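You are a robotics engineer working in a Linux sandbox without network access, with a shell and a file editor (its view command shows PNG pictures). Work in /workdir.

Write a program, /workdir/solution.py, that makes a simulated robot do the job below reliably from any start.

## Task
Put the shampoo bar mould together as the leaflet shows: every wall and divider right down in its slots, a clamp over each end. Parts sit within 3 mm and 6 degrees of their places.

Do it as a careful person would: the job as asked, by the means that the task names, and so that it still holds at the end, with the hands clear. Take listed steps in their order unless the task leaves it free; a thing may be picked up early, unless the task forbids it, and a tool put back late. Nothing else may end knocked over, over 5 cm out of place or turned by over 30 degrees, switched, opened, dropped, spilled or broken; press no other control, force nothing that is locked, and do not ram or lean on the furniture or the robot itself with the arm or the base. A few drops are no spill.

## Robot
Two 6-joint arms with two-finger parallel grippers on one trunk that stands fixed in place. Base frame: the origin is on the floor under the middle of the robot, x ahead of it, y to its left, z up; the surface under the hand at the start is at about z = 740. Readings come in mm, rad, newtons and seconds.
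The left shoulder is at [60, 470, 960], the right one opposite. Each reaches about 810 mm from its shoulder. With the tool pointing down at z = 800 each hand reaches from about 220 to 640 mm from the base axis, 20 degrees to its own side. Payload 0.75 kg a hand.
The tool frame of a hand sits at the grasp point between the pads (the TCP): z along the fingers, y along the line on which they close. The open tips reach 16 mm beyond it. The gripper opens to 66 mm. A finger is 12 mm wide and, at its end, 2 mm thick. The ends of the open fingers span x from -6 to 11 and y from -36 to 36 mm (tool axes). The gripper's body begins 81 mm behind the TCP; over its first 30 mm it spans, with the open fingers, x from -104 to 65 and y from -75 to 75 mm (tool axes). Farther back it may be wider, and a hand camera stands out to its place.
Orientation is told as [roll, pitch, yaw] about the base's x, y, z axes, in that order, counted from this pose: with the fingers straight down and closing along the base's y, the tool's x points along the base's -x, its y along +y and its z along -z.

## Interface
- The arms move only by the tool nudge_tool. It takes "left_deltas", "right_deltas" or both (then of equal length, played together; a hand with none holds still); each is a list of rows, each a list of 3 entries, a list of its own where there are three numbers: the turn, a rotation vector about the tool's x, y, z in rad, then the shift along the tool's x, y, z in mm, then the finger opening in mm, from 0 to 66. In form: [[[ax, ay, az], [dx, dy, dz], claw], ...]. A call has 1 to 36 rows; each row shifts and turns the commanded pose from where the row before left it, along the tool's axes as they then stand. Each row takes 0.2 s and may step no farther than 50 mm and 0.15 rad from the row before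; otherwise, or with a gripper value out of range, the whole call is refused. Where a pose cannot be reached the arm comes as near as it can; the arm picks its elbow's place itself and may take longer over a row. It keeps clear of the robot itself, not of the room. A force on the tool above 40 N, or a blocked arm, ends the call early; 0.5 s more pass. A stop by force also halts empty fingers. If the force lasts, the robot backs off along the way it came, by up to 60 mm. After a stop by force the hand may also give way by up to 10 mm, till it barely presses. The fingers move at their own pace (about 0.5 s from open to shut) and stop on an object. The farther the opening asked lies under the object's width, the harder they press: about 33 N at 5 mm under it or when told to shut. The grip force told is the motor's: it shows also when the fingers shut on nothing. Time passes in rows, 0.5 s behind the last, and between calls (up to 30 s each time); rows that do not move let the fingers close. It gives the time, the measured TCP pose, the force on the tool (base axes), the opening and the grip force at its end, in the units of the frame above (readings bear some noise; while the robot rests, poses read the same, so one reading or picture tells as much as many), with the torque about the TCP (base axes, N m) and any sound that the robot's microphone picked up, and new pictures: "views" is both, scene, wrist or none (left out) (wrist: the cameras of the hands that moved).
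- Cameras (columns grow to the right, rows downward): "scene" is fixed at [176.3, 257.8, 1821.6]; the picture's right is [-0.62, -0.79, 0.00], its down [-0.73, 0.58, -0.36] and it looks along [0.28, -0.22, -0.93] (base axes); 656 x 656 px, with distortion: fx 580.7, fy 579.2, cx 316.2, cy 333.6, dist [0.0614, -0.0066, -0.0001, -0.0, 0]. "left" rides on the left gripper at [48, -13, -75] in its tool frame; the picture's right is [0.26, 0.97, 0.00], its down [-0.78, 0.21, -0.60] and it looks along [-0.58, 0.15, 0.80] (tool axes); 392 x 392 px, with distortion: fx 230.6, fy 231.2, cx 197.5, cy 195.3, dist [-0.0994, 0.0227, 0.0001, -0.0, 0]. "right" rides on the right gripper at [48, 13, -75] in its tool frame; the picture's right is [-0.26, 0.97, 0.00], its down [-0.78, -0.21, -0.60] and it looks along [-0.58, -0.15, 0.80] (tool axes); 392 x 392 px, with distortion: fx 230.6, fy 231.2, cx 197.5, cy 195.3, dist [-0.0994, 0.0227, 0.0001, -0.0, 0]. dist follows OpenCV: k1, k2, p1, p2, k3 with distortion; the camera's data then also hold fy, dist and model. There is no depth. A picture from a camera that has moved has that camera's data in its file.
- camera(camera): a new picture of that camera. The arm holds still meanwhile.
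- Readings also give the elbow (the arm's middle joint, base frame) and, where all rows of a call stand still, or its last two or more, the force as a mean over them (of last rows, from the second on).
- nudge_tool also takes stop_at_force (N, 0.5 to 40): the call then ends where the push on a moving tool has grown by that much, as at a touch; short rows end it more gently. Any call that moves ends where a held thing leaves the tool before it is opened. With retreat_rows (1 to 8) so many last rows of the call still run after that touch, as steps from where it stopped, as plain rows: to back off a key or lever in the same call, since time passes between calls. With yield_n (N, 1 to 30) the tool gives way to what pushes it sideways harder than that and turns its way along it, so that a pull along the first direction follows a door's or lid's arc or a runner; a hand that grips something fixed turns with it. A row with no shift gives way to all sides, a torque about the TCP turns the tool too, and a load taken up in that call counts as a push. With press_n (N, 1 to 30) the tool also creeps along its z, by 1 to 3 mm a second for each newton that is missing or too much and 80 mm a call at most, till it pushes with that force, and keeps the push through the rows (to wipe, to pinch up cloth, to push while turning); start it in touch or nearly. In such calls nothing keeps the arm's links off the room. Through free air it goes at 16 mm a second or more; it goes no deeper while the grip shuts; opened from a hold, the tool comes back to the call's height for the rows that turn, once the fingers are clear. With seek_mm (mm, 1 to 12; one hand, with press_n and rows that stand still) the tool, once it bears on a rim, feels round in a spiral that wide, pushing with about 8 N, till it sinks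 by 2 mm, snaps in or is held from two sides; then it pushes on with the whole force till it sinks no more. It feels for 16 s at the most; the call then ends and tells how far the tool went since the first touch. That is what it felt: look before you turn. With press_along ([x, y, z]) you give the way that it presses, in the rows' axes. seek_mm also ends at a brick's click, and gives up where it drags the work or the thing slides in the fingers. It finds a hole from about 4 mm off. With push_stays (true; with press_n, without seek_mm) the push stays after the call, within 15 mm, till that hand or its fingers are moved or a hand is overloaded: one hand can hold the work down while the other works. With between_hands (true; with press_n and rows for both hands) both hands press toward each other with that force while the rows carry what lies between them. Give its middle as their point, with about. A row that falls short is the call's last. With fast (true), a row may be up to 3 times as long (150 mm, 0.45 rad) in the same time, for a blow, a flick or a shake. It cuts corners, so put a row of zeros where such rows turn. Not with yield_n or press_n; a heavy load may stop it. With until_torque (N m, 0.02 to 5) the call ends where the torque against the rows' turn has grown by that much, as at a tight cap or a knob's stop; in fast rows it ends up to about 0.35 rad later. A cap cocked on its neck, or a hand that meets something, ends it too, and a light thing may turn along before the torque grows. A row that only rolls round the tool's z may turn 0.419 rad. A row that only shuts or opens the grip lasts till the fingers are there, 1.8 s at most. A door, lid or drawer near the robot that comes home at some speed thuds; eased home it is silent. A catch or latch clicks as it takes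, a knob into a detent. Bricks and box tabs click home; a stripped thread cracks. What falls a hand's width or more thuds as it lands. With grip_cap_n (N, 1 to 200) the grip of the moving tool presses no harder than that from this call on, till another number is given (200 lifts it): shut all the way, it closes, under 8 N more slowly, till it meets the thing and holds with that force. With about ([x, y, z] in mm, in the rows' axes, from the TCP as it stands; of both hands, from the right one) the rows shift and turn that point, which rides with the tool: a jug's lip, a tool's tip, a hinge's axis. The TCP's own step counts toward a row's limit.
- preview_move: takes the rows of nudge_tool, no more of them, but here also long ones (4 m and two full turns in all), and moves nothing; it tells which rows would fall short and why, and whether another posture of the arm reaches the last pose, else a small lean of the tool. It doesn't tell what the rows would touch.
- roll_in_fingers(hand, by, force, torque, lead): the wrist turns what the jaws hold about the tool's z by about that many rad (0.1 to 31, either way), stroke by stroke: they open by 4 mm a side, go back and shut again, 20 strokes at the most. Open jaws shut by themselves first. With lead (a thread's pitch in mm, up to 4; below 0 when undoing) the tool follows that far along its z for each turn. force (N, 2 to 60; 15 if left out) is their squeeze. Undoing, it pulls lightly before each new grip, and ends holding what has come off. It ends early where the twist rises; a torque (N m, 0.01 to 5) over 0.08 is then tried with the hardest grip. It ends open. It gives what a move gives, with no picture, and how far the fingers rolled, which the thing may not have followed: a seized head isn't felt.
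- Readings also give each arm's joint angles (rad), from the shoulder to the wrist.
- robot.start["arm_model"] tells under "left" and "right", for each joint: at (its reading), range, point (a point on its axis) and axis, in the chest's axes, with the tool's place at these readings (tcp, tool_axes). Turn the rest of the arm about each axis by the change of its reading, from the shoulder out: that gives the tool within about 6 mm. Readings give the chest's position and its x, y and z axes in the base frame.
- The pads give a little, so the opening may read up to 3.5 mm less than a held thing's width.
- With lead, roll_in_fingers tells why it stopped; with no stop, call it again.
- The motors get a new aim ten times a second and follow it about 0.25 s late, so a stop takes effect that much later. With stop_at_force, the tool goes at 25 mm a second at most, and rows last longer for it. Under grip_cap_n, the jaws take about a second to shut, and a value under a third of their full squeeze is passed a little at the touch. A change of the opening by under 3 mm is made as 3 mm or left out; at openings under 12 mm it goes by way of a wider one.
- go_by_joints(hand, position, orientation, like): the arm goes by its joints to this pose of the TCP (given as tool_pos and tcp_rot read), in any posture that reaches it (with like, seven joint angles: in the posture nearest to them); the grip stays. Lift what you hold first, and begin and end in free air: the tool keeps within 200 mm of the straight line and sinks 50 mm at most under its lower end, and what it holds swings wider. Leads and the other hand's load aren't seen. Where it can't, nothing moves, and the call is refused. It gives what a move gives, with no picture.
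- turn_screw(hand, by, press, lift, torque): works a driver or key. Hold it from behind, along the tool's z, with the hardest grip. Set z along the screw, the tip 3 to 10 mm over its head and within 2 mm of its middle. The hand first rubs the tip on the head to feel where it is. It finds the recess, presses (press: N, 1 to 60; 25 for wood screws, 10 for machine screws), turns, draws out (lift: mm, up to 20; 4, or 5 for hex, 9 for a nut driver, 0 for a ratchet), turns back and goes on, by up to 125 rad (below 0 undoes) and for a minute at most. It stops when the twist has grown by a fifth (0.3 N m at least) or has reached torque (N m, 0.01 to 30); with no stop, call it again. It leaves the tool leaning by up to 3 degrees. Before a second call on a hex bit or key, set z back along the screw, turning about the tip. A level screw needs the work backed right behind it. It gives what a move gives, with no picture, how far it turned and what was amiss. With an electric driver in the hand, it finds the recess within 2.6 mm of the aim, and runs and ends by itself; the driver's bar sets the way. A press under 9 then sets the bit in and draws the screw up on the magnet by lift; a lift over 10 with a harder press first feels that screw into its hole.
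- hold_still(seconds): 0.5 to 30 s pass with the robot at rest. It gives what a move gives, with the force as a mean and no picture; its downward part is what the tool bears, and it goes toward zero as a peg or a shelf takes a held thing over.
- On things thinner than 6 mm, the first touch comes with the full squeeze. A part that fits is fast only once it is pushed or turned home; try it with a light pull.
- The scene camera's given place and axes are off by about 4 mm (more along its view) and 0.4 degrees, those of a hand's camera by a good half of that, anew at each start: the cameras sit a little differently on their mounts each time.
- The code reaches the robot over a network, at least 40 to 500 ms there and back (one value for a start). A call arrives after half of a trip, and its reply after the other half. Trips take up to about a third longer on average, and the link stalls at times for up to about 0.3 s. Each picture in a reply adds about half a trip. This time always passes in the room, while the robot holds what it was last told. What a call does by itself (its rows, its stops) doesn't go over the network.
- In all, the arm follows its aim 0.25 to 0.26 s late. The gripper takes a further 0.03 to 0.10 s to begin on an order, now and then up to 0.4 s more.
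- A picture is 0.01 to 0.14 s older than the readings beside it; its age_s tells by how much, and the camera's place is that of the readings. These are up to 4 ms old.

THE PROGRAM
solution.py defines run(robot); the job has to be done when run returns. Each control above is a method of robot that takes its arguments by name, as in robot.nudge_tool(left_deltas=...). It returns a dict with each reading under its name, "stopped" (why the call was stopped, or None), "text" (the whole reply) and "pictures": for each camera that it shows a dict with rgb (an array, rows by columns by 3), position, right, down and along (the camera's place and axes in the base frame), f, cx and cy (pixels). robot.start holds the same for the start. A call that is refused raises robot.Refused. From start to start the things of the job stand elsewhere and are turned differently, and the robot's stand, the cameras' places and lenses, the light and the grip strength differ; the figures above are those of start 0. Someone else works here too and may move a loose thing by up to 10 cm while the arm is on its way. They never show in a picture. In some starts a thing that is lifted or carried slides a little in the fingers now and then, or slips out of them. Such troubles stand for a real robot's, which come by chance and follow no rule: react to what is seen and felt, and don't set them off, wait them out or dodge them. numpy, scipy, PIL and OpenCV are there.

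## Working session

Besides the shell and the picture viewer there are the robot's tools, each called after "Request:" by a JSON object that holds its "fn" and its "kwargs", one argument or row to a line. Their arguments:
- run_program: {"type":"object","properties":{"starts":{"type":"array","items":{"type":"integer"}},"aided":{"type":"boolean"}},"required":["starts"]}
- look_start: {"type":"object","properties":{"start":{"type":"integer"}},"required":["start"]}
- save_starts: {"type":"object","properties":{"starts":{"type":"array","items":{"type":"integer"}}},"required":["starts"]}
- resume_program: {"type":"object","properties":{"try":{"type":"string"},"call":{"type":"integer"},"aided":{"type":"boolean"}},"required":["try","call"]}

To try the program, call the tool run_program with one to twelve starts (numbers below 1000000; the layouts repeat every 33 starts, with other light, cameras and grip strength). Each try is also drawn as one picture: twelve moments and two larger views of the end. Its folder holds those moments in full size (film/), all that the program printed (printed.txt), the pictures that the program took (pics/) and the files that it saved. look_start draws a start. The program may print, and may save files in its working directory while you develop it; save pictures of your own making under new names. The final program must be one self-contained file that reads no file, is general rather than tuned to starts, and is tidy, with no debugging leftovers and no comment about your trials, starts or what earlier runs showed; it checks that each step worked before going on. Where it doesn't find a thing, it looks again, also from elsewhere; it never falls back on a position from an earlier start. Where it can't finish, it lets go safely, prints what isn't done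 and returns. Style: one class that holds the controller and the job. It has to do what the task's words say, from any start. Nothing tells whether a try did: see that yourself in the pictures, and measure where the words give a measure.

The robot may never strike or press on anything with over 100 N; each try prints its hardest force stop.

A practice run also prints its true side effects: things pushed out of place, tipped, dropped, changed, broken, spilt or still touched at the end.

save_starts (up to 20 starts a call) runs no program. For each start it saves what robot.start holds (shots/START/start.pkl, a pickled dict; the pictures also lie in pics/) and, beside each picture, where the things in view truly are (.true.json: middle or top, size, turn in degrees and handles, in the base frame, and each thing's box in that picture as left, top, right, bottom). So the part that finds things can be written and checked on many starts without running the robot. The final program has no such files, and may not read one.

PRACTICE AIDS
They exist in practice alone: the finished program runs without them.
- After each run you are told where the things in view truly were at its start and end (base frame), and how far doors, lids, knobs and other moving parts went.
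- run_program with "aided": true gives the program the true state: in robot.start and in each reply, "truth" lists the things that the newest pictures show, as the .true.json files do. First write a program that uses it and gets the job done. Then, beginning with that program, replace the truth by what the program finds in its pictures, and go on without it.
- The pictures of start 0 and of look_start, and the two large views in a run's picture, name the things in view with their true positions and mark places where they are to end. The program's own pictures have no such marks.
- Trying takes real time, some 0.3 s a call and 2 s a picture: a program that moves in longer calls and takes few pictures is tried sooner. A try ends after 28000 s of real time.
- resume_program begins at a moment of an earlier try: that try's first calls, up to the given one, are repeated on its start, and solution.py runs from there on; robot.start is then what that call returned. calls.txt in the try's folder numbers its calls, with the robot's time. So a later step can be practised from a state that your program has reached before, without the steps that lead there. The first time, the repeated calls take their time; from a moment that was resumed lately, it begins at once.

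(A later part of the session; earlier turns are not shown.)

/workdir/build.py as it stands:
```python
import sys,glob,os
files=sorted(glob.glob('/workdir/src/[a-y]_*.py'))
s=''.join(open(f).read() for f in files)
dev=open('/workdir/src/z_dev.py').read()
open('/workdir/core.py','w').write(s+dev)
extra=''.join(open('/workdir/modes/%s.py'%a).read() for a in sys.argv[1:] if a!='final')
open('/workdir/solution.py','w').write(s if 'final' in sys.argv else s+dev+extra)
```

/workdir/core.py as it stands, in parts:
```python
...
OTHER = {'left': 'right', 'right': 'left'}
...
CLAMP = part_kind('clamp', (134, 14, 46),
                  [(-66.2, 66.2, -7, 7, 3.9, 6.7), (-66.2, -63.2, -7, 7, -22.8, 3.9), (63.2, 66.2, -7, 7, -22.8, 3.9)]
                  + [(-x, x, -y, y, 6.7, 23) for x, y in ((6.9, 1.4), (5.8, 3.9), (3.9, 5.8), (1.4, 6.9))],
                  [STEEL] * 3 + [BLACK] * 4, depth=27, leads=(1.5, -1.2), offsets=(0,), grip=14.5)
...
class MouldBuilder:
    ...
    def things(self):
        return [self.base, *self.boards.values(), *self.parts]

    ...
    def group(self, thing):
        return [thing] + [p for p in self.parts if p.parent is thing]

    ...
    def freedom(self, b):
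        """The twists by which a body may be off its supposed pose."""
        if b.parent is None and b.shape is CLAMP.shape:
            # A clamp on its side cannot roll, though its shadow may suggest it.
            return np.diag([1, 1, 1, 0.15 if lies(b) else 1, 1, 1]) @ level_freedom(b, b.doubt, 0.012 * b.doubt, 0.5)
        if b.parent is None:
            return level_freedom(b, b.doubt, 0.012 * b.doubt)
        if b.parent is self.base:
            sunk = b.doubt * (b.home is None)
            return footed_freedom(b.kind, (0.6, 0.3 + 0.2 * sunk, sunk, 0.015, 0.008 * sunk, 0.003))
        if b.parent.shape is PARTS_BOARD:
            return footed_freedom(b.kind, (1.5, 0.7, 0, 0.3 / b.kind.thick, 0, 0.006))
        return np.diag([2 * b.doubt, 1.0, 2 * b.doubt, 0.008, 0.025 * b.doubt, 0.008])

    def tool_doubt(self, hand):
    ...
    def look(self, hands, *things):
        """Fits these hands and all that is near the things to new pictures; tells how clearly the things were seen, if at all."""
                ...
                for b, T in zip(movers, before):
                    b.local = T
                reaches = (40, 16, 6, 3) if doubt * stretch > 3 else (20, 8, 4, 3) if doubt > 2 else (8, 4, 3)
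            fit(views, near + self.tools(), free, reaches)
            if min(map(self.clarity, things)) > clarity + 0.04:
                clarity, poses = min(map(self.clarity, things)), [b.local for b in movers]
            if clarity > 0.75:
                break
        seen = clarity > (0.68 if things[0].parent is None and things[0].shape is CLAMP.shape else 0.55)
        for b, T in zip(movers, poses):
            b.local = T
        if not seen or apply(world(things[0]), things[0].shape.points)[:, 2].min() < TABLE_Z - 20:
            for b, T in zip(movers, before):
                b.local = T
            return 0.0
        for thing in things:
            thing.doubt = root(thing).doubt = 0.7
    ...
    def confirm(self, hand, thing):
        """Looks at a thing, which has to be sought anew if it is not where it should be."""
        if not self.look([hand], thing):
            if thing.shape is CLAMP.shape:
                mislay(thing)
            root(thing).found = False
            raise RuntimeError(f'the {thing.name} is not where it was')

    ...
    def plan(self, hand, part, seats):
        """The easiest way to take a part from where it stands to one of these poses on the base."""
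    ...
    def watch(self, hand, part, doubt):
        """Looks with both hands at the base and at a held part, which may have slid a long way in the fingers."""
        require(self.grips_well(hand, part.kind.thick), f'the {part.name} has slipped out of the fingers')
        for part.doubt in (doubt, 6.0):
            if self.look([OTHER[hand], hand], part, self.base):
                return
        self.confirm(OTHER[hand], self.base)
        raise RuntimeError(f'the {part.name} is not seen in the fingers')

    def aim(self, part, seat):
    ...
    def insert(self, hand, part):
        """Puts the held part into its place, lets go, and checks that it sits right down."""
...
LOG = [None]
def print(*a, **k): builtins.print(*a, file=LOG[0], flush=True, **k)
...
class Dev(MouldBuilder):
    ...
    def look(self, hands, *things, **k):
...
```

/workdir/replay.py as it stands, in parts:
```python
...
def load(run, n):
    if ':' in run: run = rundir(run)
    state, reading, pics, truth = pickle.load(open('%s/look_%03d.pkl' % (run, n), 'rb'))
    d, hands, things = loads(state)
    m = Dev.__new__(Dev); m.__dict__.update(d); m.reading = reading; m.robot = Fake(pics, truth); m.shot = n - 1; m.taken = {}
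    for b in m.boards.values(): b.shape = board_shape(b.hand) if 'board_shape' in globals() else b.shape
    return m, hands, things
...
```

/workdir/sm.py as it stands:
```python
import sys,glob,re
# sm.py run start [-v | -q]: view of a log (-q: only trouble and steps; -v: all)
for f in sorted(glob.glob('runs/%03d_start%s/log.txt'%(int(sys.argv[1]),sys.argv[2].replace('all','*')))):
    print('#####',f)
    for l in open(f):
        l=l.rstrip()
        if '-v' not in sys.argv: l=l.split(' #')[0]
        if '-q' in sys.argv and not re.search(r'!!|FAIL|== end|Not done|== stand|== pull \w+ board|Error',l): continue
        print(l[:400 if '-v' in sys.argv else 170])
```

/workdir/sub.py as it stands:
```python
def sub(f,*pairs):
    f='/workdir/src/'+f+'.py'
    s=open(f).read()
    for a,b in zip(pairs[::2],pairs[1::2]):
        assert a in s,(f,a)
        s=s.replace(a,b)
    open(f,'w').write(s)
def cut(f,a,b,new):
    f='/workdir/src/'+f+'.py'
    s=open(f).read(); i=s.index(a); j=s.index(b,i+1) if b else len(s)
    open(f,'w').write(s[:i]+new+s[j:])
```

```bash
cd /workdir && python sm.py 46 all -q | cut -c1-150 | head -120
```

```text
##### runs/046_start176/log.txt
== end t 769.4 fitted 11
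##### runs/046_start179/log.txt
== end t 768.6 fitted 11
##### runs/046_start181/log.txt
== end t 944.6 fitted 11
##### runs/046_start184/log.txt
  !! NOT IN3 long near [0.9 0.9 45.3] far [1.0 1.1 48.2] F [2 -2 2]
== end t 770.9 fitted 11
##### runs/046_start186/log.txt
== end t 834.6 fitted 11
##### runs/046_start188/log.txt
  !! NOT IN1 end near [1.7 2.2 49.9] far [1.7 2.8 50.3] F [-10 -10 4]
  !! NOT IN1 short near [-3.0 2.3 49.5] far [-2.9 3.1 54.5] F [1 -1 8]
== end t 808.4 fitted 11
##### runs/046_start190/log.txt
    L91 FAIL clamp 0.00 rel [3.5 -6.5 5.5]
    L92 FAIL clamp 0.00 rel [3.4 -6.5 3.5]
  !! SETBACK the clamp is not seen in the fingers t 745.8 L 93 l w 12.2 z 897 r w 65.9 z 961
    L96 FAIL clamp 0.00 rel [-6.9 -5.7 13.5]
    L97 FAIL clamp 0.00 rel [-6.7 -7.1 15.5]
  !! SETBACK the clamp is not seen in the fingers t 800.6 L 98 l w 12.2 z 891 r w 65.9 z 958
    L101 FAIL clamp 0.00 rel [5.1 -4.8 13.8]
    L102 FAIL clamp 0.00 rel [4.5 -5.5 15.8]
  !! SETBACK the clamp is not seen in the fingers t 855.8 L 103 l w 12.2 z 891 r w 65.9 z 959
    L106 FAIL clamp 0.00 rel [16.5 0.4 16.4]
    L107 FAIL clamp 0.00 rel [16.1 -0.3 19.4]
  !! SETBACK the clamp is not seen in the fingers t 910.2 L 108 l w 12.2 z 886 r w 65.9 z 955
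    L111 FAIL clamp 0.00 rel [23.5 -6.3 5.8]
    L112 FAIL clamp 0.00 rel [22.9 -7.1 7.8]
  !! SETBACK the clamp is not seen in the fingers t 966.0 L 113 l w 12.2 z 896 r w 65.9 z 956
  !! stop left [240 48 898] t 1020.5 None ['ow 3 (row 3: the arm would meet the other arm; short by 6.0 mm and 0.0 rad)']
  !! SETBACK the left arm was stopped on its way t 1020.5 L 115 l w 12.2 z 898 r w 65.9 z 956
  !! stop left [240 48 906] t 1052.8 None ['ow 2 (row 2: the arm would meet the other arm; short by 6.0 mm and 0.0 rad)']
  !! SETBACK the left arm was stopped on its way t 1052.8 L 117 l w 12.2 z 906 r w 65.9 z 958
  !! stop left [239 50 900] t 1085.2 None ['ow 2 (row 2: the arm would meet the other arm; short by 9.0 mm and 0.0 rad)']
  !! SETBACK the left arm was stopped on its way t 1085.2 L 119 l w 12.2 z 900 r w 65.9 z 957
  !! stop left [238 48 896] t 1117.8 None ['ow 3 (row 3: the arm would meet the other arm; short by 4.0 mm and 0.0 rad)']
  !! SETBACK the left arm was stopped on its way t 1117.8 L 121 l w 12.2 z 896 r w 65.9 z 955
Not done, as the left arm was stopped on its way: clamp
== end t 1159.5 fitted 10
##### runs/046_start192/log.txt
    L81 FAIL short 0.00 abs [0.8 10.2 -0.0] dyaw 0 tilt 0
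  !! SETBACK the short divider is not where it was t 609.1 L 81 l w 65.7 z 976 r w 65.7 z 867
  !! WEDGE spread 3.5 [0.2 3.4] true tilts [(15.0, 3), (19.0, 0)] [-2.7 -0.5 27.3 -2.7 -0.1 26.8]
  !! NOT down 2s near [2.7 -0.5 27.3] far [2.7 -0.1 26.8] F [-4 -12 1]
== end t 883.5 fitted 11
##### runs/046_start194/log.txt
== end t 786.5 fitted 11
##### runs/046_start196/log.txt
== end t 799.6 fitted 11
##### runs/046_start198/log.txt
  !! SETBACK the clamp is not in the fingers t 734.8 L 86 l w 65.8 z 950 r w 23.7 z 799
== end t 896.8 fitted 11
##### runs/046_start209/log.txt
== end t 703.5 fitted 11
```

```bash
cd /workdir && grep -h "spread" runs/046_*/log.txt | awk '{print ($1=="!!")?$4:$2}' | sort -n | tr '\n' ' '; echo; grep -h -o -E "(in|IN)[0-9] (end|short|long|side|clamp)" runs/046_*/log.txt | sort | uniq -c
```

```text
-0.3 -0.2 -0.2 -0.2 -0.1 -0.0 -0.0 -0.0 0.0 0.0 0.1 0.1 0.1 0.1 0.1 0.2 0.2 0.2 0.2 0.2 0.2 0.2 0.2 0.2 0.2 0.3 0.3 0.3 0.3 0.3 0.3 0.4 0.4 0.4 0.4 0.4 0.4 0.5 0.5 0.5 0.5 0.5 0.6 0.6 0.6 0.6 0.6 0.7 0.7 0.7 0.7 0.7 0.7 0.7 0.8 0.8 0.9 1.0 1.1 1.1 1.2 1.3 1.5 1.6 1.6 1.7 2.2 2.2 2.4 2.4 2.8 2.8 3.1 3.5 
      1 IN1 end
      1 IN1 short
      1 IN3 long
     22 in1 clamp
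     18 in1 end
      7 in1 long
     46 in1 short
     11 in1 side
      1 in2 clamp
      5 in2 end
      3 in2 long
      3 in2 short
     13 in2 side
      1 in3 end
      2 in3 long
```

```bash
cd /workdir && python sm.py 46 190 -v | awk '/== pick left clamp|== stand up left/{p=1} p' | cut -c1-260 | head -40; grep -h "spread [23]" runs/046_*/log.txt | cut -c1-150
```

```text
== pick left clamp [436 342 768] t 712.0
    L89 base 0.93 abs [3.6 -1.2] yaw -49 true -48 # *base 78/78 clamp 23/24 side 148/150 side 137/176 long 124/129 end 48/51 short 71/72 short 66/66 short 55/55 short 53/55 0.5s right jump [6.4 -1.4 2.4] [-0.1 0.2 0.5] q [1.21 -0.03 2.16 -0.04 0.33 0.08]
    L90 clamp 0.92 abs [6.0 -8.2 4.2] dyaw -1 tilt 4 # board 170/230 *clamp 207/219 0.1s left jump [3.1 -4.5 5.5] [1.1 -0.7 0.8] q [0.62 0.26 2.01 -0.54 0.88 1.81]
  plan cost 0.10 tilt 0 lean -18 tips [0 0 9] w 12.2 # q [1.20 0.54 1.63 -0.36 1.11 2.11]
    L91 FAIL clamp 0.00 rel [3.5 -6.5 5.5] # base 103/109 *clamp 126/276 clamp 24/26 side 265/268 side 137/177 long 289/301 end 115/138 short 69/71 short 89/91 short 166/168 short 171/173 10.7s right jump [0.0 0.0 0.0] [0.0 0.0 0.0] q [1.21 -0.04 2.17 -0.03 0.
    L92 FAIL clamp 0.00 rel [3.4 -6.5 3.5] # base 101/107 *clamp 104/268 clamp 24/27 side 267/272 side 131/175 long 290/303 end 124/150 short 70/72 short 94/96 short 166/168 short 167/172 10.5s right jump [0.0 0.0 0.0] [0.0 0.0 0.0] q [1.21 -0.04 2.17 -0.03 0.
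    L93 base 0.91 abs [3.7 -1.0] yaw -49 true -48 # *base 80/81 clamp 29/104 clamp 27/27 side 146/149 side 134/177 long 125/132 end 42/50 short 69/71 short 64/65 short 55/55 short 51/55 0.3s right jump [-0.0 -0.3 1.2] [0.2 -0.1 -0.1] q [1.21 -0.04 2.17 -0.03 0
  !! SETBACK the clamp is not seen in the fingers t 745.8 L 93 l w 12.2 z 897 r w 65.9 z 961
    C94 scene base [0.87 0.23] abs [-1.7 -4.5] yaw -49 true -48
    L95 base 0.93 abs [4.7 -2.3] yaw -49 true -48 # *base 134/138 clamp 23/24 side 141/145 side 132/168 long 119/123 end 45/47 short 67/68 short 67/68 short 49/51 short 51/54 0.5s right jump [-0.5 -0.2 0.6] [-0.0 0.2 0.0] q [1.24 -0.04 2.18 -0.14 0.32 0.20]
    L96 FAIL clamp 0.00 rel [-6.9 -5.7 13.5] # base 190/207 *clamp 134/302 clamp 23/24 side 269/278 side 124/167 long 257/274 end 36/46 short 66/67 short 69/72 short 149/151 short 166/172 10.2s right jump [0.0 0.0 0.0] [0.0 0.0 0.0] q [1.24 -0.04 2.19 -0.14 0.
    L97 FAIL clamp 0.00 rel [-6.7 -7.1 15.5] # base 182/202 *clamp 72/141 clamp 23/25 side 273/281 side 133/167 long 273/289 end 92/113 short 64/67 short 68/70 short 151/153 short 169/173 10.3s right jump [0.0 0.0 0.0] [0.0 0.0 0.0] q [1.24 -0.04 2.19 -0.14 0.
    L98 base 0.91 abs [4.8 -2.3] yaw -49 true -48 # *base 129/135 clamp 25/78 clamp 26/26 side 140/146 side 123/170 long 118/123 end 37/45 short 66/67 short 59/61 short 49/49 short 52/53 0.3s right jump [-0.3 0.0 0.9] [0.2 0.0 0.1] q [1.24 -0.04 2.19 -0.14 0.3
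  !! SETBACK the clamp is not seen in the fingers t 800.6 L 98 l w 12.2 z 891 r w 65.9 z 958
    C99 scene base [0.87 0.23] abs [-1.5 -5.1] yaw -49 true -48
    L100 base 0.93 abs [4.5 -2.8] yaw -49 true -48 # *base 126/127 clamp 21/21 side 137/145 side 132/167 long 116/121 end 44/47 short 66/67 short 69/69 short 51/51 short 51/54 0.5s right jump [-0.2 -0.1 0.2] [-0.0 0.1 0.0] q [1.24 -0.05 2.19 -0.14 0.31 0.20]
    L101 FAIL clamp 0.00 rel [5.1 -4.8 13.8] # base 144/151 *clamp 74/274 clamp 22/22 side 250/261 side 123/167 long 273/287 end 103/126 short 67/67 short 83/87 short 165/165 short 169/171 10.3s right jump [0.0 0.0 0.0] [0.0 0.0 0.0] q [1.24 -0.05 2.19 -0.13 0
    L102 FAIL clamp 0.00 rel [4.5 -5.5 15.8] # base 171/195 *clamp 81/174 clamp 23/23 side 245/261 side 128/171 long 259/269 end 78/86 short 64/68 short 80/81 short 167/168 short 168/169 10.2s right jump [0.0 0.0 0.0] [0.0 0.0 0.0] q [1.24 -0.05 2.19 -0.13 0.3
    L103 base 0.91 abs [4.4 -2.5] yaw -49 true -48 # *base 120/122 clamp 29/73 clamp 23/23 side 137/145 side 123/168 long 114/121 end 40/47 short 64/67 short 67/69 short 50/51 short 52/54 0.3s right jump [0.0 -0.4 1.0] [0.1 -0.1 -0.1] q [1.24 -0.05 2.19 -0.13 
  !! SETBACK the clamp is not seen in the fingers t 855.8 L 103 l w 12.2 z 891 r w 65.9 z 959
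    C104 scene base [0.87 0.22] abs [-1.8 -4.3] yaw -49 true -48
    L105 base 0.92 abs [4.5 -2.8] yaw -49 true -48 # *base 144/151 clamp 19/22 side 139/144 side 131/170 long 115/121 end 46/47 short 67/68 short 67/67 short 49/50 short 50/53 0.5s right jump [-0.3 -0.1 -0.1] [-0.1 0.1 0.0] q [1.25 -0.04 2.19 -0.15 0.32 0.21]
    L106 FAIL clamp 0.00 rel [16.5 0.4 16.4] # base 136/192 *clamp 90/185 clamp 22/24 side 233/241 side 205/245 long 273/293 end 83/98 short 66/68 short 96/99 short 172/173 short 164/165 11.1s right jump [0.0 0.0 0.0] [0.0 0.0 0.0] q [1.25 -0.04 2.19 -0.15 0.3
    L107 FAIL clamp 0.00 rel [16.1 -0.3 19.4] # base 150/217 *clamp 108/205 clamp 25/25 side 219/239 side 203/247 long 268/290 end 89/103 short 63/67 short 89/94 short 171/173 short 162/163 10.6s right jump [0.0 0.0 0.0] [0.0 0.0 0.0] q [1.25 -0.04 2.19 -0.15 
    L108 base 0.91 abs [4.3 -3.1] yaw -49 true -48 # *base 126/146 clamp 40/87 clamp 22/22 side 135/143 side 135/168 long 117/121 end 37/44 short 66/68 short 61/62 short 50/50 short 52/53 0.3s right jump [0.2 0.5 0.3] [0.2 -0.2 0.1] q [1.25 -0.04 2.19 -0.15 0.
  !! SETBACK the clamp is not seen in the fingers t 910.2 L 108 l w 12.2 z 886 r w 65.9 z 955
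    C109 scene base [0.88 0.22] abs [-1.8 -4.1] yaw -49 true -48
    L110 base 0.92 abs [4.7 -2.6] yaw -49 true -48 # *base 137/144 clamp 23/23 side 138/143 side 131/168 long 116/121 end 42/47 short 67/68 short 68/68 short 50/50 short 49/53 0.5s right jump [-0.2 -0.0 -0.0] [-0.1 0.1 0.0] q [1.25 -0.04 2.19 -0.16 0.31 0.21]
    L111 FAIL clamp 0.00 rel [23.5 -6.3 5.8] # base 148/185 *clamp 95/200 clamp 23/24 side 256/264 side 199/238 long 271/282 end 78/89 short 67/68 short 93/100 short 158/160 short 166/166 10.3s right jump [0.0 0.0 0.0] [0.0 0.0 0.0] q [1.25 -0.04 2.19 -0.15 0.
    L112 FAIL clamp 0.00 rel [22.9 -7.1 7.8] # base 118/169 *clamp 140/321 clamp 25/25 side 254/267 side 203/242 long 273/285 end 122/153 short 66/68 short 89/96 short 158/160 short 171/172 10.9s right jump [0.0 0.0 0.0] [0.0 0.0 0.0] q [1.25 -0.04 2.19 -0.15 
    L113 base 0.91 abs [5.0 -2.2] yaw -49 true -48 # *base 128/153 clamp 30/80 clamp 25/25 side 142/145 side 143/171 long 118/123 end 40/48 short 65/68 short 58/61 short 48/48 short 51/52 0.3s right jump [-0.6 -0.4 0.7] [0.0 -0.1 0.1] q [1.25 -0.04 2.19 -0.15 
  !! SETBACK the clamp is not seen in the fingers t 966.0 L 113 l w 12.2 z 896 r w 65.9 z 956
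    C114 scene base [0.88 0.24] abs [-1.6 -4.0] yaw -49 true -48
    L115 base 0.93 abs [4.9 -3.3] yaw -49 true -48 # *base 125/128 clamp 21/21 side 139/145 side 134/168 long 114/121 end 45/47 short 68/68 short 68/68 short 49/51 short 51/54 0.4s right jump [-0.2 -0.0 -0.2] [-0.0 0.2 0.0] q [1.25 -0.04 2.19 -0.18 0.31 0.25]
  !! stop left [240 48 898] t 1020.5 None ['ow 3 (row 3: the arm would meet the other arm; short by 6.0 mm and 0.0 rad)']
  !! SETBACK the left arm was stopped on its way t 1020.5 L 115 l w 12.2 z 898 r w 65.9 z 956
    C116 scene base [0.87 0.22] abs [-2.1 -3.8] yaw -49 true -48
    L117 base 0.93 abs [4.2 -2.6] yaw -49 true -48 # *base 119/121 clamp 19/19 side 140/146 side 136/169 long 116/121 end 45/47 short 67/69 short 68/70 short 50/52 short 48/53 0.4s right jump [-0.2 -0.0 0.2] [0.0 0.0 0.0] q [1.24 -0.04 2.18 -0.14 0.31 0.20]
  !! stop left [240 48 906] t 1052.8 None ['ow 2 (row 2: the arm would meet the other arm; short by 6.0 mm and 0.0 rad)']
  !! SETBACK the left arm was stopped on its way t 1052.8 L 117 l w 12.2 z 906 r w 65.9 z 958
  spread 2.4 [-0.5 2.9] true tilts [(15.0, 2), (19.0, 0)] [-1.3 0.2 31.7 -1.3 -1.2 32.0]
  spread 2.4 [1.8 0.6] true tilts [(15.0, 0), (20.0, 3)] [-2.1 0.3 29.8 -2.1 -0.4 28.6]
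  spread 2.2 [-0.4 2.6] true tilts [(14.0, 2), (19.0, 0)] [-3.0 -0.5 30.3 -3.0 -0.8 30.0]
  spread 2.8 [0.5 2.3] true tilts [(14.0, 2), (19.0, 0)] [-2.2 0.1 29.2 -2.2 0.5 29.3]
  spread 3.1 [0.3 2.8] true tilts [(14.0, 3), (19.0, 0)] [-2.4 -0.2 19.3 -2.5 0.3 18.3]
  !! WEDGE spread 3.5 [0.2 3.4] true tilts [(15.0, 3), (19.0, 0)] [-2.7 -0.5 27.3 -2.7 -0.1 26.8]
  spread 2.2 [0.4 1.7] true tilts [(14.0, 1), (19.0, 0)] [-1.8 0.4 30.1 -1.8 0.7 29.8]
  spread 2.8 [-0.4 3.2] true tilts [(14.0, 3), (18.0, 0)] [-2.7 -0.5 28.7 -2.8 0.3 28.7]
```

```bash
cd /workdir && cat replay.py && python replay.py 46:190 89 90 91 92 && ls v
```

```text
"""replay saved looks offline: python replay.py run:start n1 n2 ... -> v/m.png"""
import sys, pickle, glob, cv2, numpy as np
import core
from core import *
class Fake:
    def __init__(s, pics, truth): s.pics, s.truth = pics, truth
    def camera(s, camera):
        p = s.pics[camera]
        return {'pictures': {camera: {**p, 'rgb': cv2.imdecode(p['rgb'], 1)}}, 'truth': s.truth}
def load(run, n):
    if ':' in run: run = rundir(run)
    state, reading, pics, truth = pickle.load(open('%s/look_%03d.pkl' % (run, n), 'rb'))
    d, hands, things = loads(state)
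    m = Dev.__new__(Dev); m.__dict__.update(d); m.reading = reading; m.robot = Fake(pics, truth); m.shot = n - 1; m.taken = {}
    for b in m.boards.values(): b.shape = board_shape(b.hand) if 'board_shape' in globals() else b.shape
    return m, hands, things
def grid(ims, cols):
    while len(ims) % cols: ims.append(np.zeros_like(ims[0]))
    return np.vstack([np.hstack(ims[i:i + cols]) for i in range(0, len(ims), cols)])
def rundir(a): return 'runs/%03d_start%s' % (int(a.split(':')[0]), a.split(':')[1])
def crop(v, near, focus, text, size=400, edges=True, margin=14):
    P = pixels(v, apply(world(focus), focus.shape.points)); n = v.mask.shape[0]
    P = P[(P > 0).all(1) & (P < n).all(1)]
    c, r = ((P.min(0) + P.max(0)) / 2, max(np.ptp(P, axis=0).max() / 2 + margin, 30)) if len(P) and margin else (np.full(2, n / 2), n / 2)
    sc = size / (2 * r)
    M = np.array([[sc, 0, size / 2 - sc * c[0]], [0, sc, size / 2 - sc * c[1]]])
    im = cv2.warpAffine(v.picture['rgb'][..., ::-1].copy(), M, (size, size), flags=cv2.INTER_CUBIC)
    e = visible_edges(v, near)
    if edges and len(e.X) > 2:
        o, s = match_edges(v, e, 3)
        for u, h in zip(e.uv * sc + M[:, 2], ((np.abs(o) < 1.3) & (s > .15)).any(1)):
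            im[int(round(u[1])):int(round(u[1])) + 2, int(round(u[0])):int(round(u[0])) + 2] = (0, 255, 0) if h else (0, 0, 255)
    cv2.putText(im, text, (4, 14), 0, 0.45, (0, 255, 255), 1)
    return im
if __name__ == '__main__':
    # tokens: run:start ; n[l|r][z = zoom on the focus][p = plain, no edges][c = candidates]
    ims = []
    for a in sys.argv[1:]:
        if ':' in a: run = a; continue
        m, hands, things = load(run, int(a.rstrip('lrzpc')))
        if 'c' in a:
            f = m.candidates(m.picture(hands[0]), things[0]); things[0].local, things[0].found = f[0][1], True
        elif hands != ['scene']: m.look(hands, *things)
        for h in hands:
            if ('l' in a or 'r' in a) and h[0] not in a: continue
            ims.append(crop(m.picture(h), m.bodies() + m.tools(), things[0], a, edges='p' not in a, margin=14 * ('z' in a)))
    cv2.imwrite('v/m.png', grid(ims, min(3, len(ims))))
    L89 base 0.93 abs [3.6 -1.2] yaw -49 true -48 # *base 78/78 clamp 23/24 side 148/150 side 137/176 long 124/129 end 48/51 short 71/72 short 66/66 short 55/55 short 53/55 1.0s right jump [6.4 -1.4 2.4] [-0.1 0.2 0.5] q [1.21 -0.03 2.16 -0.04 0.33 0.08]
    L90 clamp 0.92 abs [6.0 -8.2 4.2] dyaw -1 tilt 4 # board 170/230 *clamp 207/219 0.2s left jump [3.1 -4.5 5.5] [1.1 -0.7 0.8] q [0.62 0.26 2.01 -0.54 0.88 1.81]
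    L91 FAIL clamp 0.00 rel [3.5 -6.5 5.5] # base 103/109 *clamp 126/276 clamp 24/26 side 265/268 side 137/177 long 289/301 end 115/138 short 69/71 short 89/91 short 166/168 short 171/173 12.2s right jump [0.0 0.0 0.0] [0.0 0.0 0.0] q [1.21 -0.04 2.17 -0.03 0.33 0.07] left jump [0.0 0.0 0.0] [0.0 0.0 0.0] q [1.25 0.48 1.49 -0.37 1.34 2.07]
    L92 FAIL clamp 0.00 rel [3.4 -6.5 3.5] # base 101/107 *clamp 104/268 clamp 24/27 side 267/272 side 131/175 long 290/303 end 124/150 short 70/72 short 94/96 short 166/168 short 167/172 11.9s right jump [0.0 0.0 0.0] [0.0 0.0 0.0] q [1.21 -0.04 2.17 -0.03 0.33 0.07] left jump [0.0 0.0 0.0] [0.0 0.0 0.0] q [1.25 0.48 1.49 -0.37 1.34 2.07]
a.png
a.txt
b.png
b.txt
m.png
m1.png
s19.png
s22.png
s3.png
s35.png
```

```bash
cd /workdir && python replay.py 46:190 90z 91zp 91z 96lzp >/dev/null; python - <<'EOF'
import pickle
for n in (90,91,96):
    s,r,p,t=pickle.load(open('/workdir/runs/046_start190/look_%03d.pkl'%n,'rb'))
    print(n,[ (x['centre'],x['yaw'],x.get('tilt')) for x in t if x['name']=='mould clamp'])
EOF
```

```text
90 [([414.0, -70.0, 810.0], -139.0, 0), ([432.0, 344.0, 767.0], -132.0, 4)]
91 [([414.0, -70.0, 810.0], -139.0, 0), ([265.0, 85.0, 860.0], -164.0, 10), ([414.0, -70.0, 810.0], -139.0, 0), ([265.0, 85.0, 860.0], -164.0, 10)]
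96 [([414.0, -70.0, 810.0], -139.0, 0), ([274.0, 90.0, 854.0], -164.0, 12), ([414.0, -70.0, 810.0], -139.0, 0), ([274.0, 90.0, 854.0], -164.0, 12)]
```

View /workdir/v/m.png

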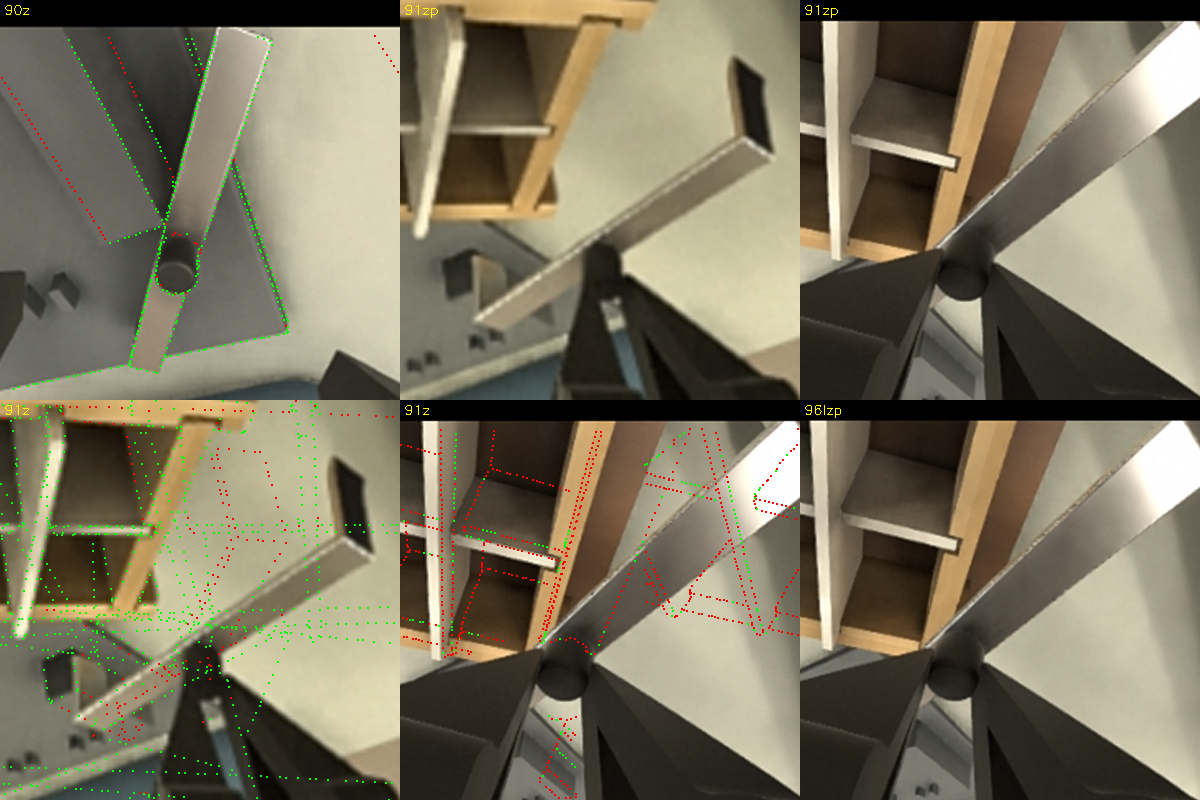

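```bash
cd /workdir && sed -n '/^def fit/,/^def [a-qs-z]/p' src/d_vis.py; grep -h "centre[0-9]" runs/0[34]*/log.txt | sed 's/.*slip \[//; s/\]//' | awk '{print $6}' | sort -n | awk '{a[NR]=$1} END{print NR, a[1],a[2],a[3],a[int(NR*.1)],a[int(NR/2)],a[int(NR*.9)],a[NR-2],a[NR-1],a[NR]}'
```

```text
def fit(views, bodies, free, reaches=(14, 6, 3), starts=24):
    """Moves the free bodies, each given with the twists that are one standard deviation, until the model edges lie on the pictures'.

    Each body is left with the number of its edge points that are in view (seen) and that were found (hits).
    """
    movers = [b for b, _ in free]
    sigma = block_diag(*[S[:, S.any(0)] for _, S in free])
    x, origins, rng = np.zeros(sigma.shape[1]), [b.local for b in movers], np.random.default_rng(0)
    for b in bodies:
        b.seen = b.hits = 0
    for reach in reaches:
        found = [(view, edges) for view in views for edges in [visible_edges(view, bodies)] if len(edges.X) > 2]
        if not found:
            return 0.0
        J = np.vstack([edge_rates(view, edges, bodies, movers) for view, edges in found]) @ sigma
        offset, score = map(np.vstack, zip(*[match_edges(view, edges, reach) for view, edges in found]))
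        worth = np.concatenate([edges.weight for _, edges in found])
        d = np.vstack([np.zeros(len(x)), rng.normal(size=((starts - 1) * (reach > 4), len(x)))])
        d *= np.minimum(1, .5 * reach / (np.sqrt(((d @ J.T) ** 2).mean(1, keepdims=True)) + 1e-9))
        for width in np.geomspace(max(.7, reach / 4), .7, 9):
            miss = offset - (d @ J.T)[..., None]
            w = score * np.exp(-.5 * (miss / width) ** 2)
            total = w.sum(2)
            weight = total / (total + .15) * score.max(1) * worth / max(width, .8) ** 2
            pull = (w * miss).sum(2) / (total + 1e-9) * weight
            H = (J.T * weight[:, None]) @ J + np.eye(len(x))
            d = d + np.linalg.solve(H, (pull @ J - x - d)[..., None])[..., 0]
        miss = offset - (d @ J.T)[..., None]
        merit = (score * np.exp(-.5 * miss ** 2)).max(2) @ worth - .5 * ((x + d) ** 2).sum(1)
        best = merit.argmax()
        x += d[best]
        for b, origin, step in zip(movers, origins, (sigma @ x).reshape(-1, 6)):
            b.local = origin @ twist(step)
    hit, owner = ((np.abs(miss[best]) < 1.3) & (score > .15)).any(1), np.concatenate([edges.owner for _, edges in found])
    for i, b in enumerate(bodies):
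        b.seen, b.hits = int((owner == i).sum()), int(hit[owner == i].sum())
    return merit[best]


def refit(views, bodies, b, S):
    """Fits one body anew from starts all round its pose, since other edges of it may show from there."""
    start, steps, fits = b.local, 2 * S.T[S.any(0)], []
    for step in np.vstack([np.zeros(6), steps, -steps]):
        b.local = start @ twist(step)
        fits.append((fit(views, bodies, [(b, S)], (10, 4, 3), 12), b.local))
    b.local = max(fits, key=lambda f: f[0])[1]


def pixels(view, X):
101 -4.4 -1.7 -1.5 -0.8 0.1 0.7 2.1 2.3 3.9
```

```bash
cd /workdir && cat > p26.py <<'EOF'
from sub import *
sub('f_find','''        return np.diag([2 * b.doubt, 1.0, 2 * b.doubt, 0.008, 0.025 * b.doubt, 0.008])
''','''        # A held plate slides and turns between the pads; a clamp can also swivel round its knob.
        swivel = 0.025 * b.doubt if b.kind is CLAMP else 0.008
        return np.diag([2 * b.doubt, 1.0, 2 * b.doubt, 0.008, 0.025 * b.doubt, swivel])
''')
sub('g_job','''        self.confirm(OTHER[hand], self.base)
        raise RuntimeError(f'the {part.name} is not seen in the fingers')
''','''        part.doubt = 0.2
        self.confirm(OTHER[hand], self.base)
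        # A clamp can be set down and taken anew; a plate would fall over.
        if part.kind is CLAMP:
            self.arms[hand].plan.seat = None
        raise RuntimeError(f'the {part.name} is not seen in the fingers')
''')
EOF
python p26.py && python build.py && python replay.py 46:190 91zl 91zr 96zl 96zr 101zl 101zr | cut -c1-100; python - <<'EOF'
import sys; sys.path.insert(0,'/workdir')
from replay import *
import re
# held-clamp looks of other starts, with the new freedom
for s in (176,179,181,184,186):
    for l in open('/workdir/runs/046_start%d/log.txt'%s):
        m=re.match(r'    L(\d+) clamp (\S+) rel (\[.*?\])',l)
        if m and int(m.group(1))%3==0:
            builtins.print('old',m.group(2),m.group(3),end=' new ')
            import io,contextlib
            b=io.StringIO(); LOG[0]=b
            mm,h,t=load('46:%d'%s,int(m.group(1))); mm.look(h,*t); builtins.print(b.getvalue().split('#')[0].strip())
EOF
```

```text
    L91 FAIL clamp 0.00 rel [3.5 -6.5 5.5] # base 112/121 *clamp 165/306 clamp 23/26 side 269/273 si
    L91 FAIL clamp 0.00 rel [3.5 -6.5 5.5] # base 112/121 *clamp 165/306 clamp 23/26 side 269/273 si
    L96 FAIL clamp 0.00 rel [-6.9 -5.7 13.5] # base 172/182 *clamp 93/257 clamp 24/25 side 285/296 s
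    L96 FAIL clamp 0.00 rel [-6.9 -5.7 13.5] # base 172/182 *clamp 93/257 clamp 24/25 side 285/296 s
    L101 FAIL clamp 0.00 rel [5.1 -4.8 13.8] # base 152/158 *clamp 131/302 clamp 22/22 side 250/262 
    L101 FAIL clamp 0.00 rel [5.1 -4.8 13.8] # base 152/158 *clamp 131/302 clamp 22/22 side 250/262 
old 0.87 [-0.7 0.4 0.3] new L90 clamp 0.88 rel [-0.8 0.5 0.4]
old 0.87 [-0.2 0.4 0.1] new L93 clamp 0.87 rel [-0.2 0.4 0.1]
old 0.87 [3.7 1.2 -1.5] new L96 clamp 0.87 rel [3.5 1.2 -1.4]
old 0.87 [0.7 0.4 -0.6] new L99 clamp 0.87 rel [0.6 0.4 -0.6]
old 0.92 [0.9 0.0 0.2] new L90 clamp 0.91 rel [1.0 0.0 0.1]
old 0.89 [1.7 1.1 -1.4] new L96 clamp 0.89 rel [1.8 1.1 -1.4]
old 0.94 [-0.6 0.8 -0.5] new L99 clamp 0.94 rel [-0.6 0.8 -0.5]
old 0.84 [-0.9 -1.2 0.2] new L87 clamp 0.86 rel [-0.9 -1.2 0.2]
old 0.90 [-1.5 -0.8 -0.6] new L90 clamp 0.89 rel [-1.6 -0.8 -0.6]
old 0.90 [-1.2 -0.4 -0.6] new L93 clamp 0.90 rel [-1.2 -0.4 -0.6]
old 0.90 [-1.7 1.1 -0.2] new L99 clamp 0.89 rel [-1.7 1.1 -0.2]
old 0.92 [-0.8 -0.6 -0.1] new L102 clamp 0.92 rel [-0.8 -0.6 -0.1]
old 0.81 [-0.0 -0.8 -0.2] new L90 clamp 0.84 rel [-0.1 -0.4 0.1]
old 0.88 [-0.1 -0.8 0.0] new L93 clamp 0.86 rel [-0.0 -0.8 -0.0]
old 0.87 [1.5 -0.1 0.6] new L99 clamp 0.86 rel [1.6 -0.1 0.6]
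old 0.93 [1.1 0.2 -0.3] new L102 clamp 0.93 rel [1.1 0.2 -0.3]
old 0.86 [-1.3 -1.4 -0.1] new L99 clamp 0.88 rel [-1.3 -1.4 -0.0]
old 0.83 [3.7 0.7 -2.5] new L105 clamp 0.81 rel [3.2 0.1 -2.1]
old 0.92 [2.0 -0.5 -1.7] new L108 clamp 0.91 rel [2.0 -0.5 -1.8]
```

View /workdir/v/m.png

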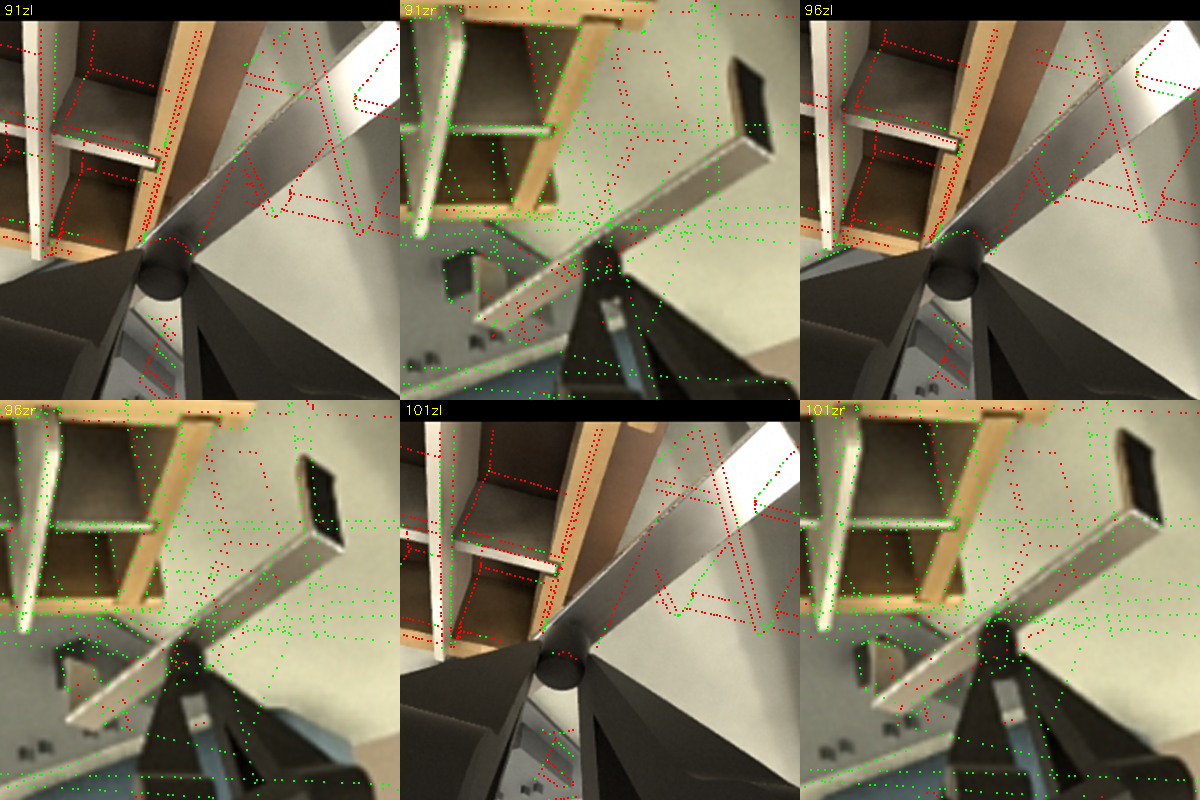

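```bash
cd /workdir && python replay.py 46:190 92zl 92zr 97zl 102zl 107zl 112zl | cut -c1-140
```

```text
    L92 clamp 0.91 rel [2.3 0.4 -1.2] # base 137/142 *clamp 300/323 clamp 24/27 side 272/278 side 129/175 long 287/302 end 123/144 short 70/
    L92 clamp 0.91 rel [2.3 0.4 -1.2] # base 137/142 *clamp 300/323 clamp 24/27 side 272/278 side 129/175 long 287/302 end 123/144 short 70/
    L97 clamp 0.91 rel [2.9 0.6 -1.0] # base 184/195 *clamp 281/305 clamp 23/26 side 285/292 side 136/176 long 270/288 end 134/151 short 64/
    L102 clamp 0.55 rel [-15.2 -6.1 4.4] # base 167/173 *clamp 99/175 clamp 22/23 side 247/258 side 124/176 long 260/269 end 70/76 short 64/
    L107 FAIL clamp 0.00 rel [16.1 -0.3 19.4] # base 139/217 *clamp 60/260 clamp 24/25 side 230/263 side 205/246 long 276/300 end 126/170 sh
    L112 clamp 0.63 rel [84.8 -6.5 5.5] # base 144/205 *clamp 87/133 clamp 25/25 side 251/259 side 201/241 long 273/286 end 104/133 short 65
```

View /workdir/v/m.png

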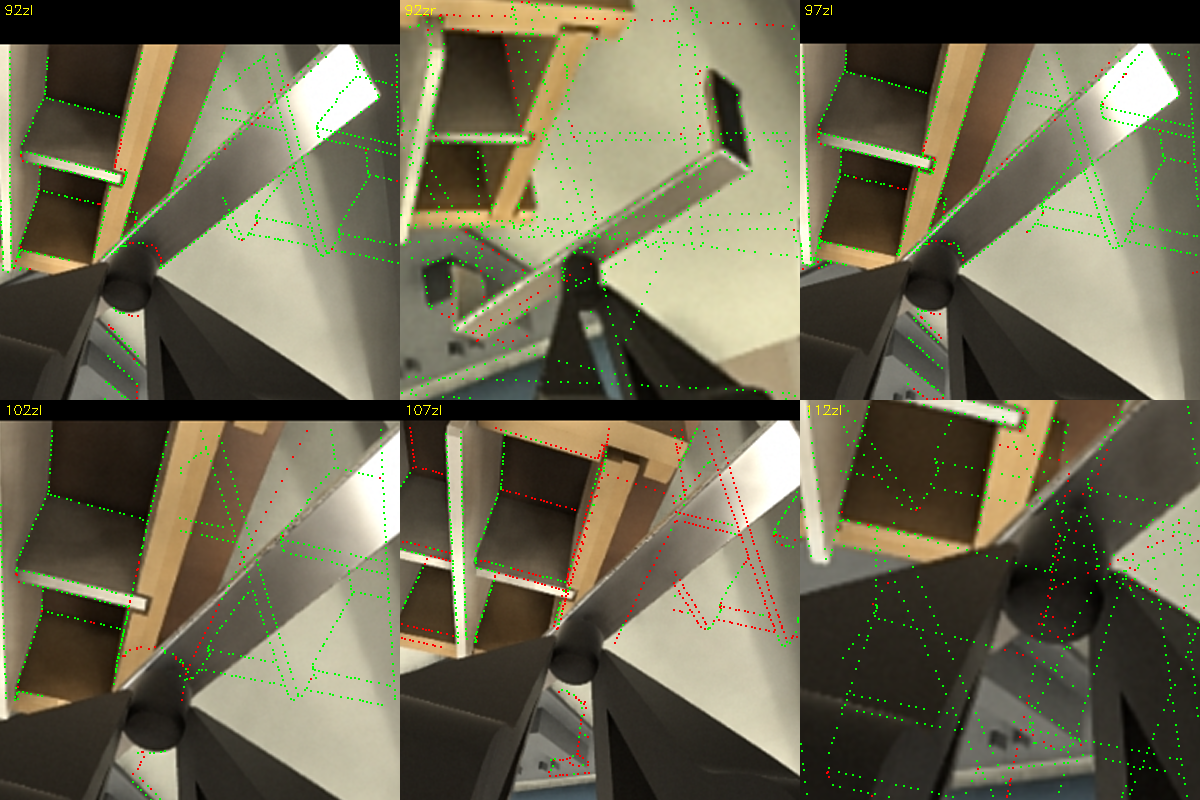

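```bash
cd /workdir && cat runs/03[2-5]*/log.txt runs/046*/log.txt | grep -E "^    L[0-9]+ clamp [0-9.]+ rel" | awk '{print $3, $5,$6,$7}' | sort -n | head -14 | tr '\n' ';'; cat runs/03[2-5]*/log.txt runs/046*/log.txt | grep -cE "^    L[0-9]+ clamp [0-9.]+ rel"; for k in side end long short; do echo; echo $k; cat runs/03[2-5]*/log.txt runs/046*/log.txt | grep -E "^    L[0-9]+ $k [0-9.]+ rel" | awk '{print $3, $5,$6,$7}' | sort -n | head -6 | tr '\n' ';'; done
```

```text
0.59 [3.1 -7.0 3.0];0.59 [3.2 -6.2 3.8];0.60 [2.6 -6.0 3.6];0.60 [3.1 -6.2 3.6];0.61 [2.7 -8.1 4.2];0.61 [3.6 -7.0 3.3];0.61 [6.6 -8.1 1.8];0.62 [2.3 -5.1 3.7];0.62 [2.4 -5.1 3.6];0.62 [2.5 -5.6 3.6];0.62 [3.7 -7.1 3.9];0.62 [4.2 -4.8 1.7];0.62 [4.3 -8.0 3.9];0.62 [4.9 -7.4 3.4];576

side
0.60 [-104.6 254.5 5.2];0.66 [-216.7 189.7 -70.9];0.66 [-220.8 188.1 -67.2];0.69 [-219.6 186.0 -70.7];0.70 [-1.4 0.1 0.5];0.71 [-0.7 -0.1 0.1];
end
0.59 [1.3 -0.1 0.5];0.69 [1.2 -0.0 0.4];0.71 [1.0 -0.7 0.2];0.71 [1.0 0.4 0.2];0.73 [-0.4 -0.2 -0.2];0.73 [0.9 -0.1 0.2];
long
0.66 [0.2 -0.3 0.4];0.71 [0.5 -0.3 0.9];0.74 [-0.6 0.5 0.6];0.75 [-0.0 0.8 -0.4];0.77 [0.1 -0.7 0.8];0.78 [-0.0 -0.2 0.1];
short
0.68 [-0.3 -1.3 -0.1];0.69 [0.0 -0.0 -0.3];0.70 [0.9 0.0 -0.1];0.71 [-0.3 1.0 -0.4];0.71 [-0.6 0.9 0.3];0.71 [1.1 0.9 0.2];
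```

```bash
cd /workdir && grep -E "^    L[0-9]+ clamp 0\.([0-6][0-9]|7[0-5]) rel" runs/03[2-5]*/log.txt runs/046*/log.txt | awk '{print $1,$2,$4,$6,$7,$8}' | sed 's#runs/##; s#/log.txt:##' | sort | awk '{if($1!=p){printf "\n%s: ",$1;p=$1;c=0}; if(c++<7) printf "%s %s %s %s %s; ",$2,$3,$4,$5,$6}'
```

```text
033_start152: L104 0.68 [-0.5 -2.7 -1.0]; L105 0.69 [-1.4 -3.2 -1.1]; L108 0.61 [2.7 -8.1 4.2]; L109 0.62 [4.3 -8.0 3.9]; L110 0.61 [3.6 -7.0 3.3]; L111 0.59 [3.1 -7.0 3.0]; L112 0.64 [5.0 -8.0 3.4]; 
046_start209: L89 0.74 [-1.6 -0.8 1.8]; 
```

```bash
cd /workdir && cat > p27.py <<'EOF'
from sub import *
sub('f_find','''        swivel = 0.025 * b.doubt if b.kind is CLAMP else 0.008
        return np.diag([2 * b.doubt, 1.0, 2 * b.doubt, 0.008, 0.025 * b.doubt, swivel])
''','''        slide, swivel = (min(4, 2 * b.doubt), 0.025 * b.doubt) if b.kind is CLAMP else (2 * b.doubt, 0.008)
        return np.diag([slide, 1.0, slide, 0.008, 0.025 * b.doubt, swivel])
''','(0.68 if things[0].parent is None and things[0].shape is CLAMP.shape else 0.55)','(0.68 if things[0].shape is CLAMP.shape else 0.55)')
EOF
python p27.py && python build.py && python replay.py 46:190 92zl 97zl 102zl 107zl 112zl | cut -c1-100
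```

```text
    L92 clamp 0.88 rel [1.9 0.0 -0.8] # base 135/142 *clamp 290/323 clamp 24/27 side 272/277 side 13
    L97 clamp 0.78 rel [1.8 -0.1 -0.1] # base 186/198 *clamp 244/309 clamp 26/27 side 282/290 side 1
    L102 FAIL clamp 0.00 rel [4.5 -5.5 15.8] # base 173/200 *clamp 96/340 clamp 23/23 side 233/251 s
    L107 FAIL clamp 0.00 rel [16.1 -0.3 19.4] # base 145/217 *clamp 60/285 clamp 24/25 side 230/263 
    L112 clamp 0.88 rel [1.9 1.4 -1.9] # base 144/193 *clamp 281/316 clamp 25/25 side 258/266 side 2
```

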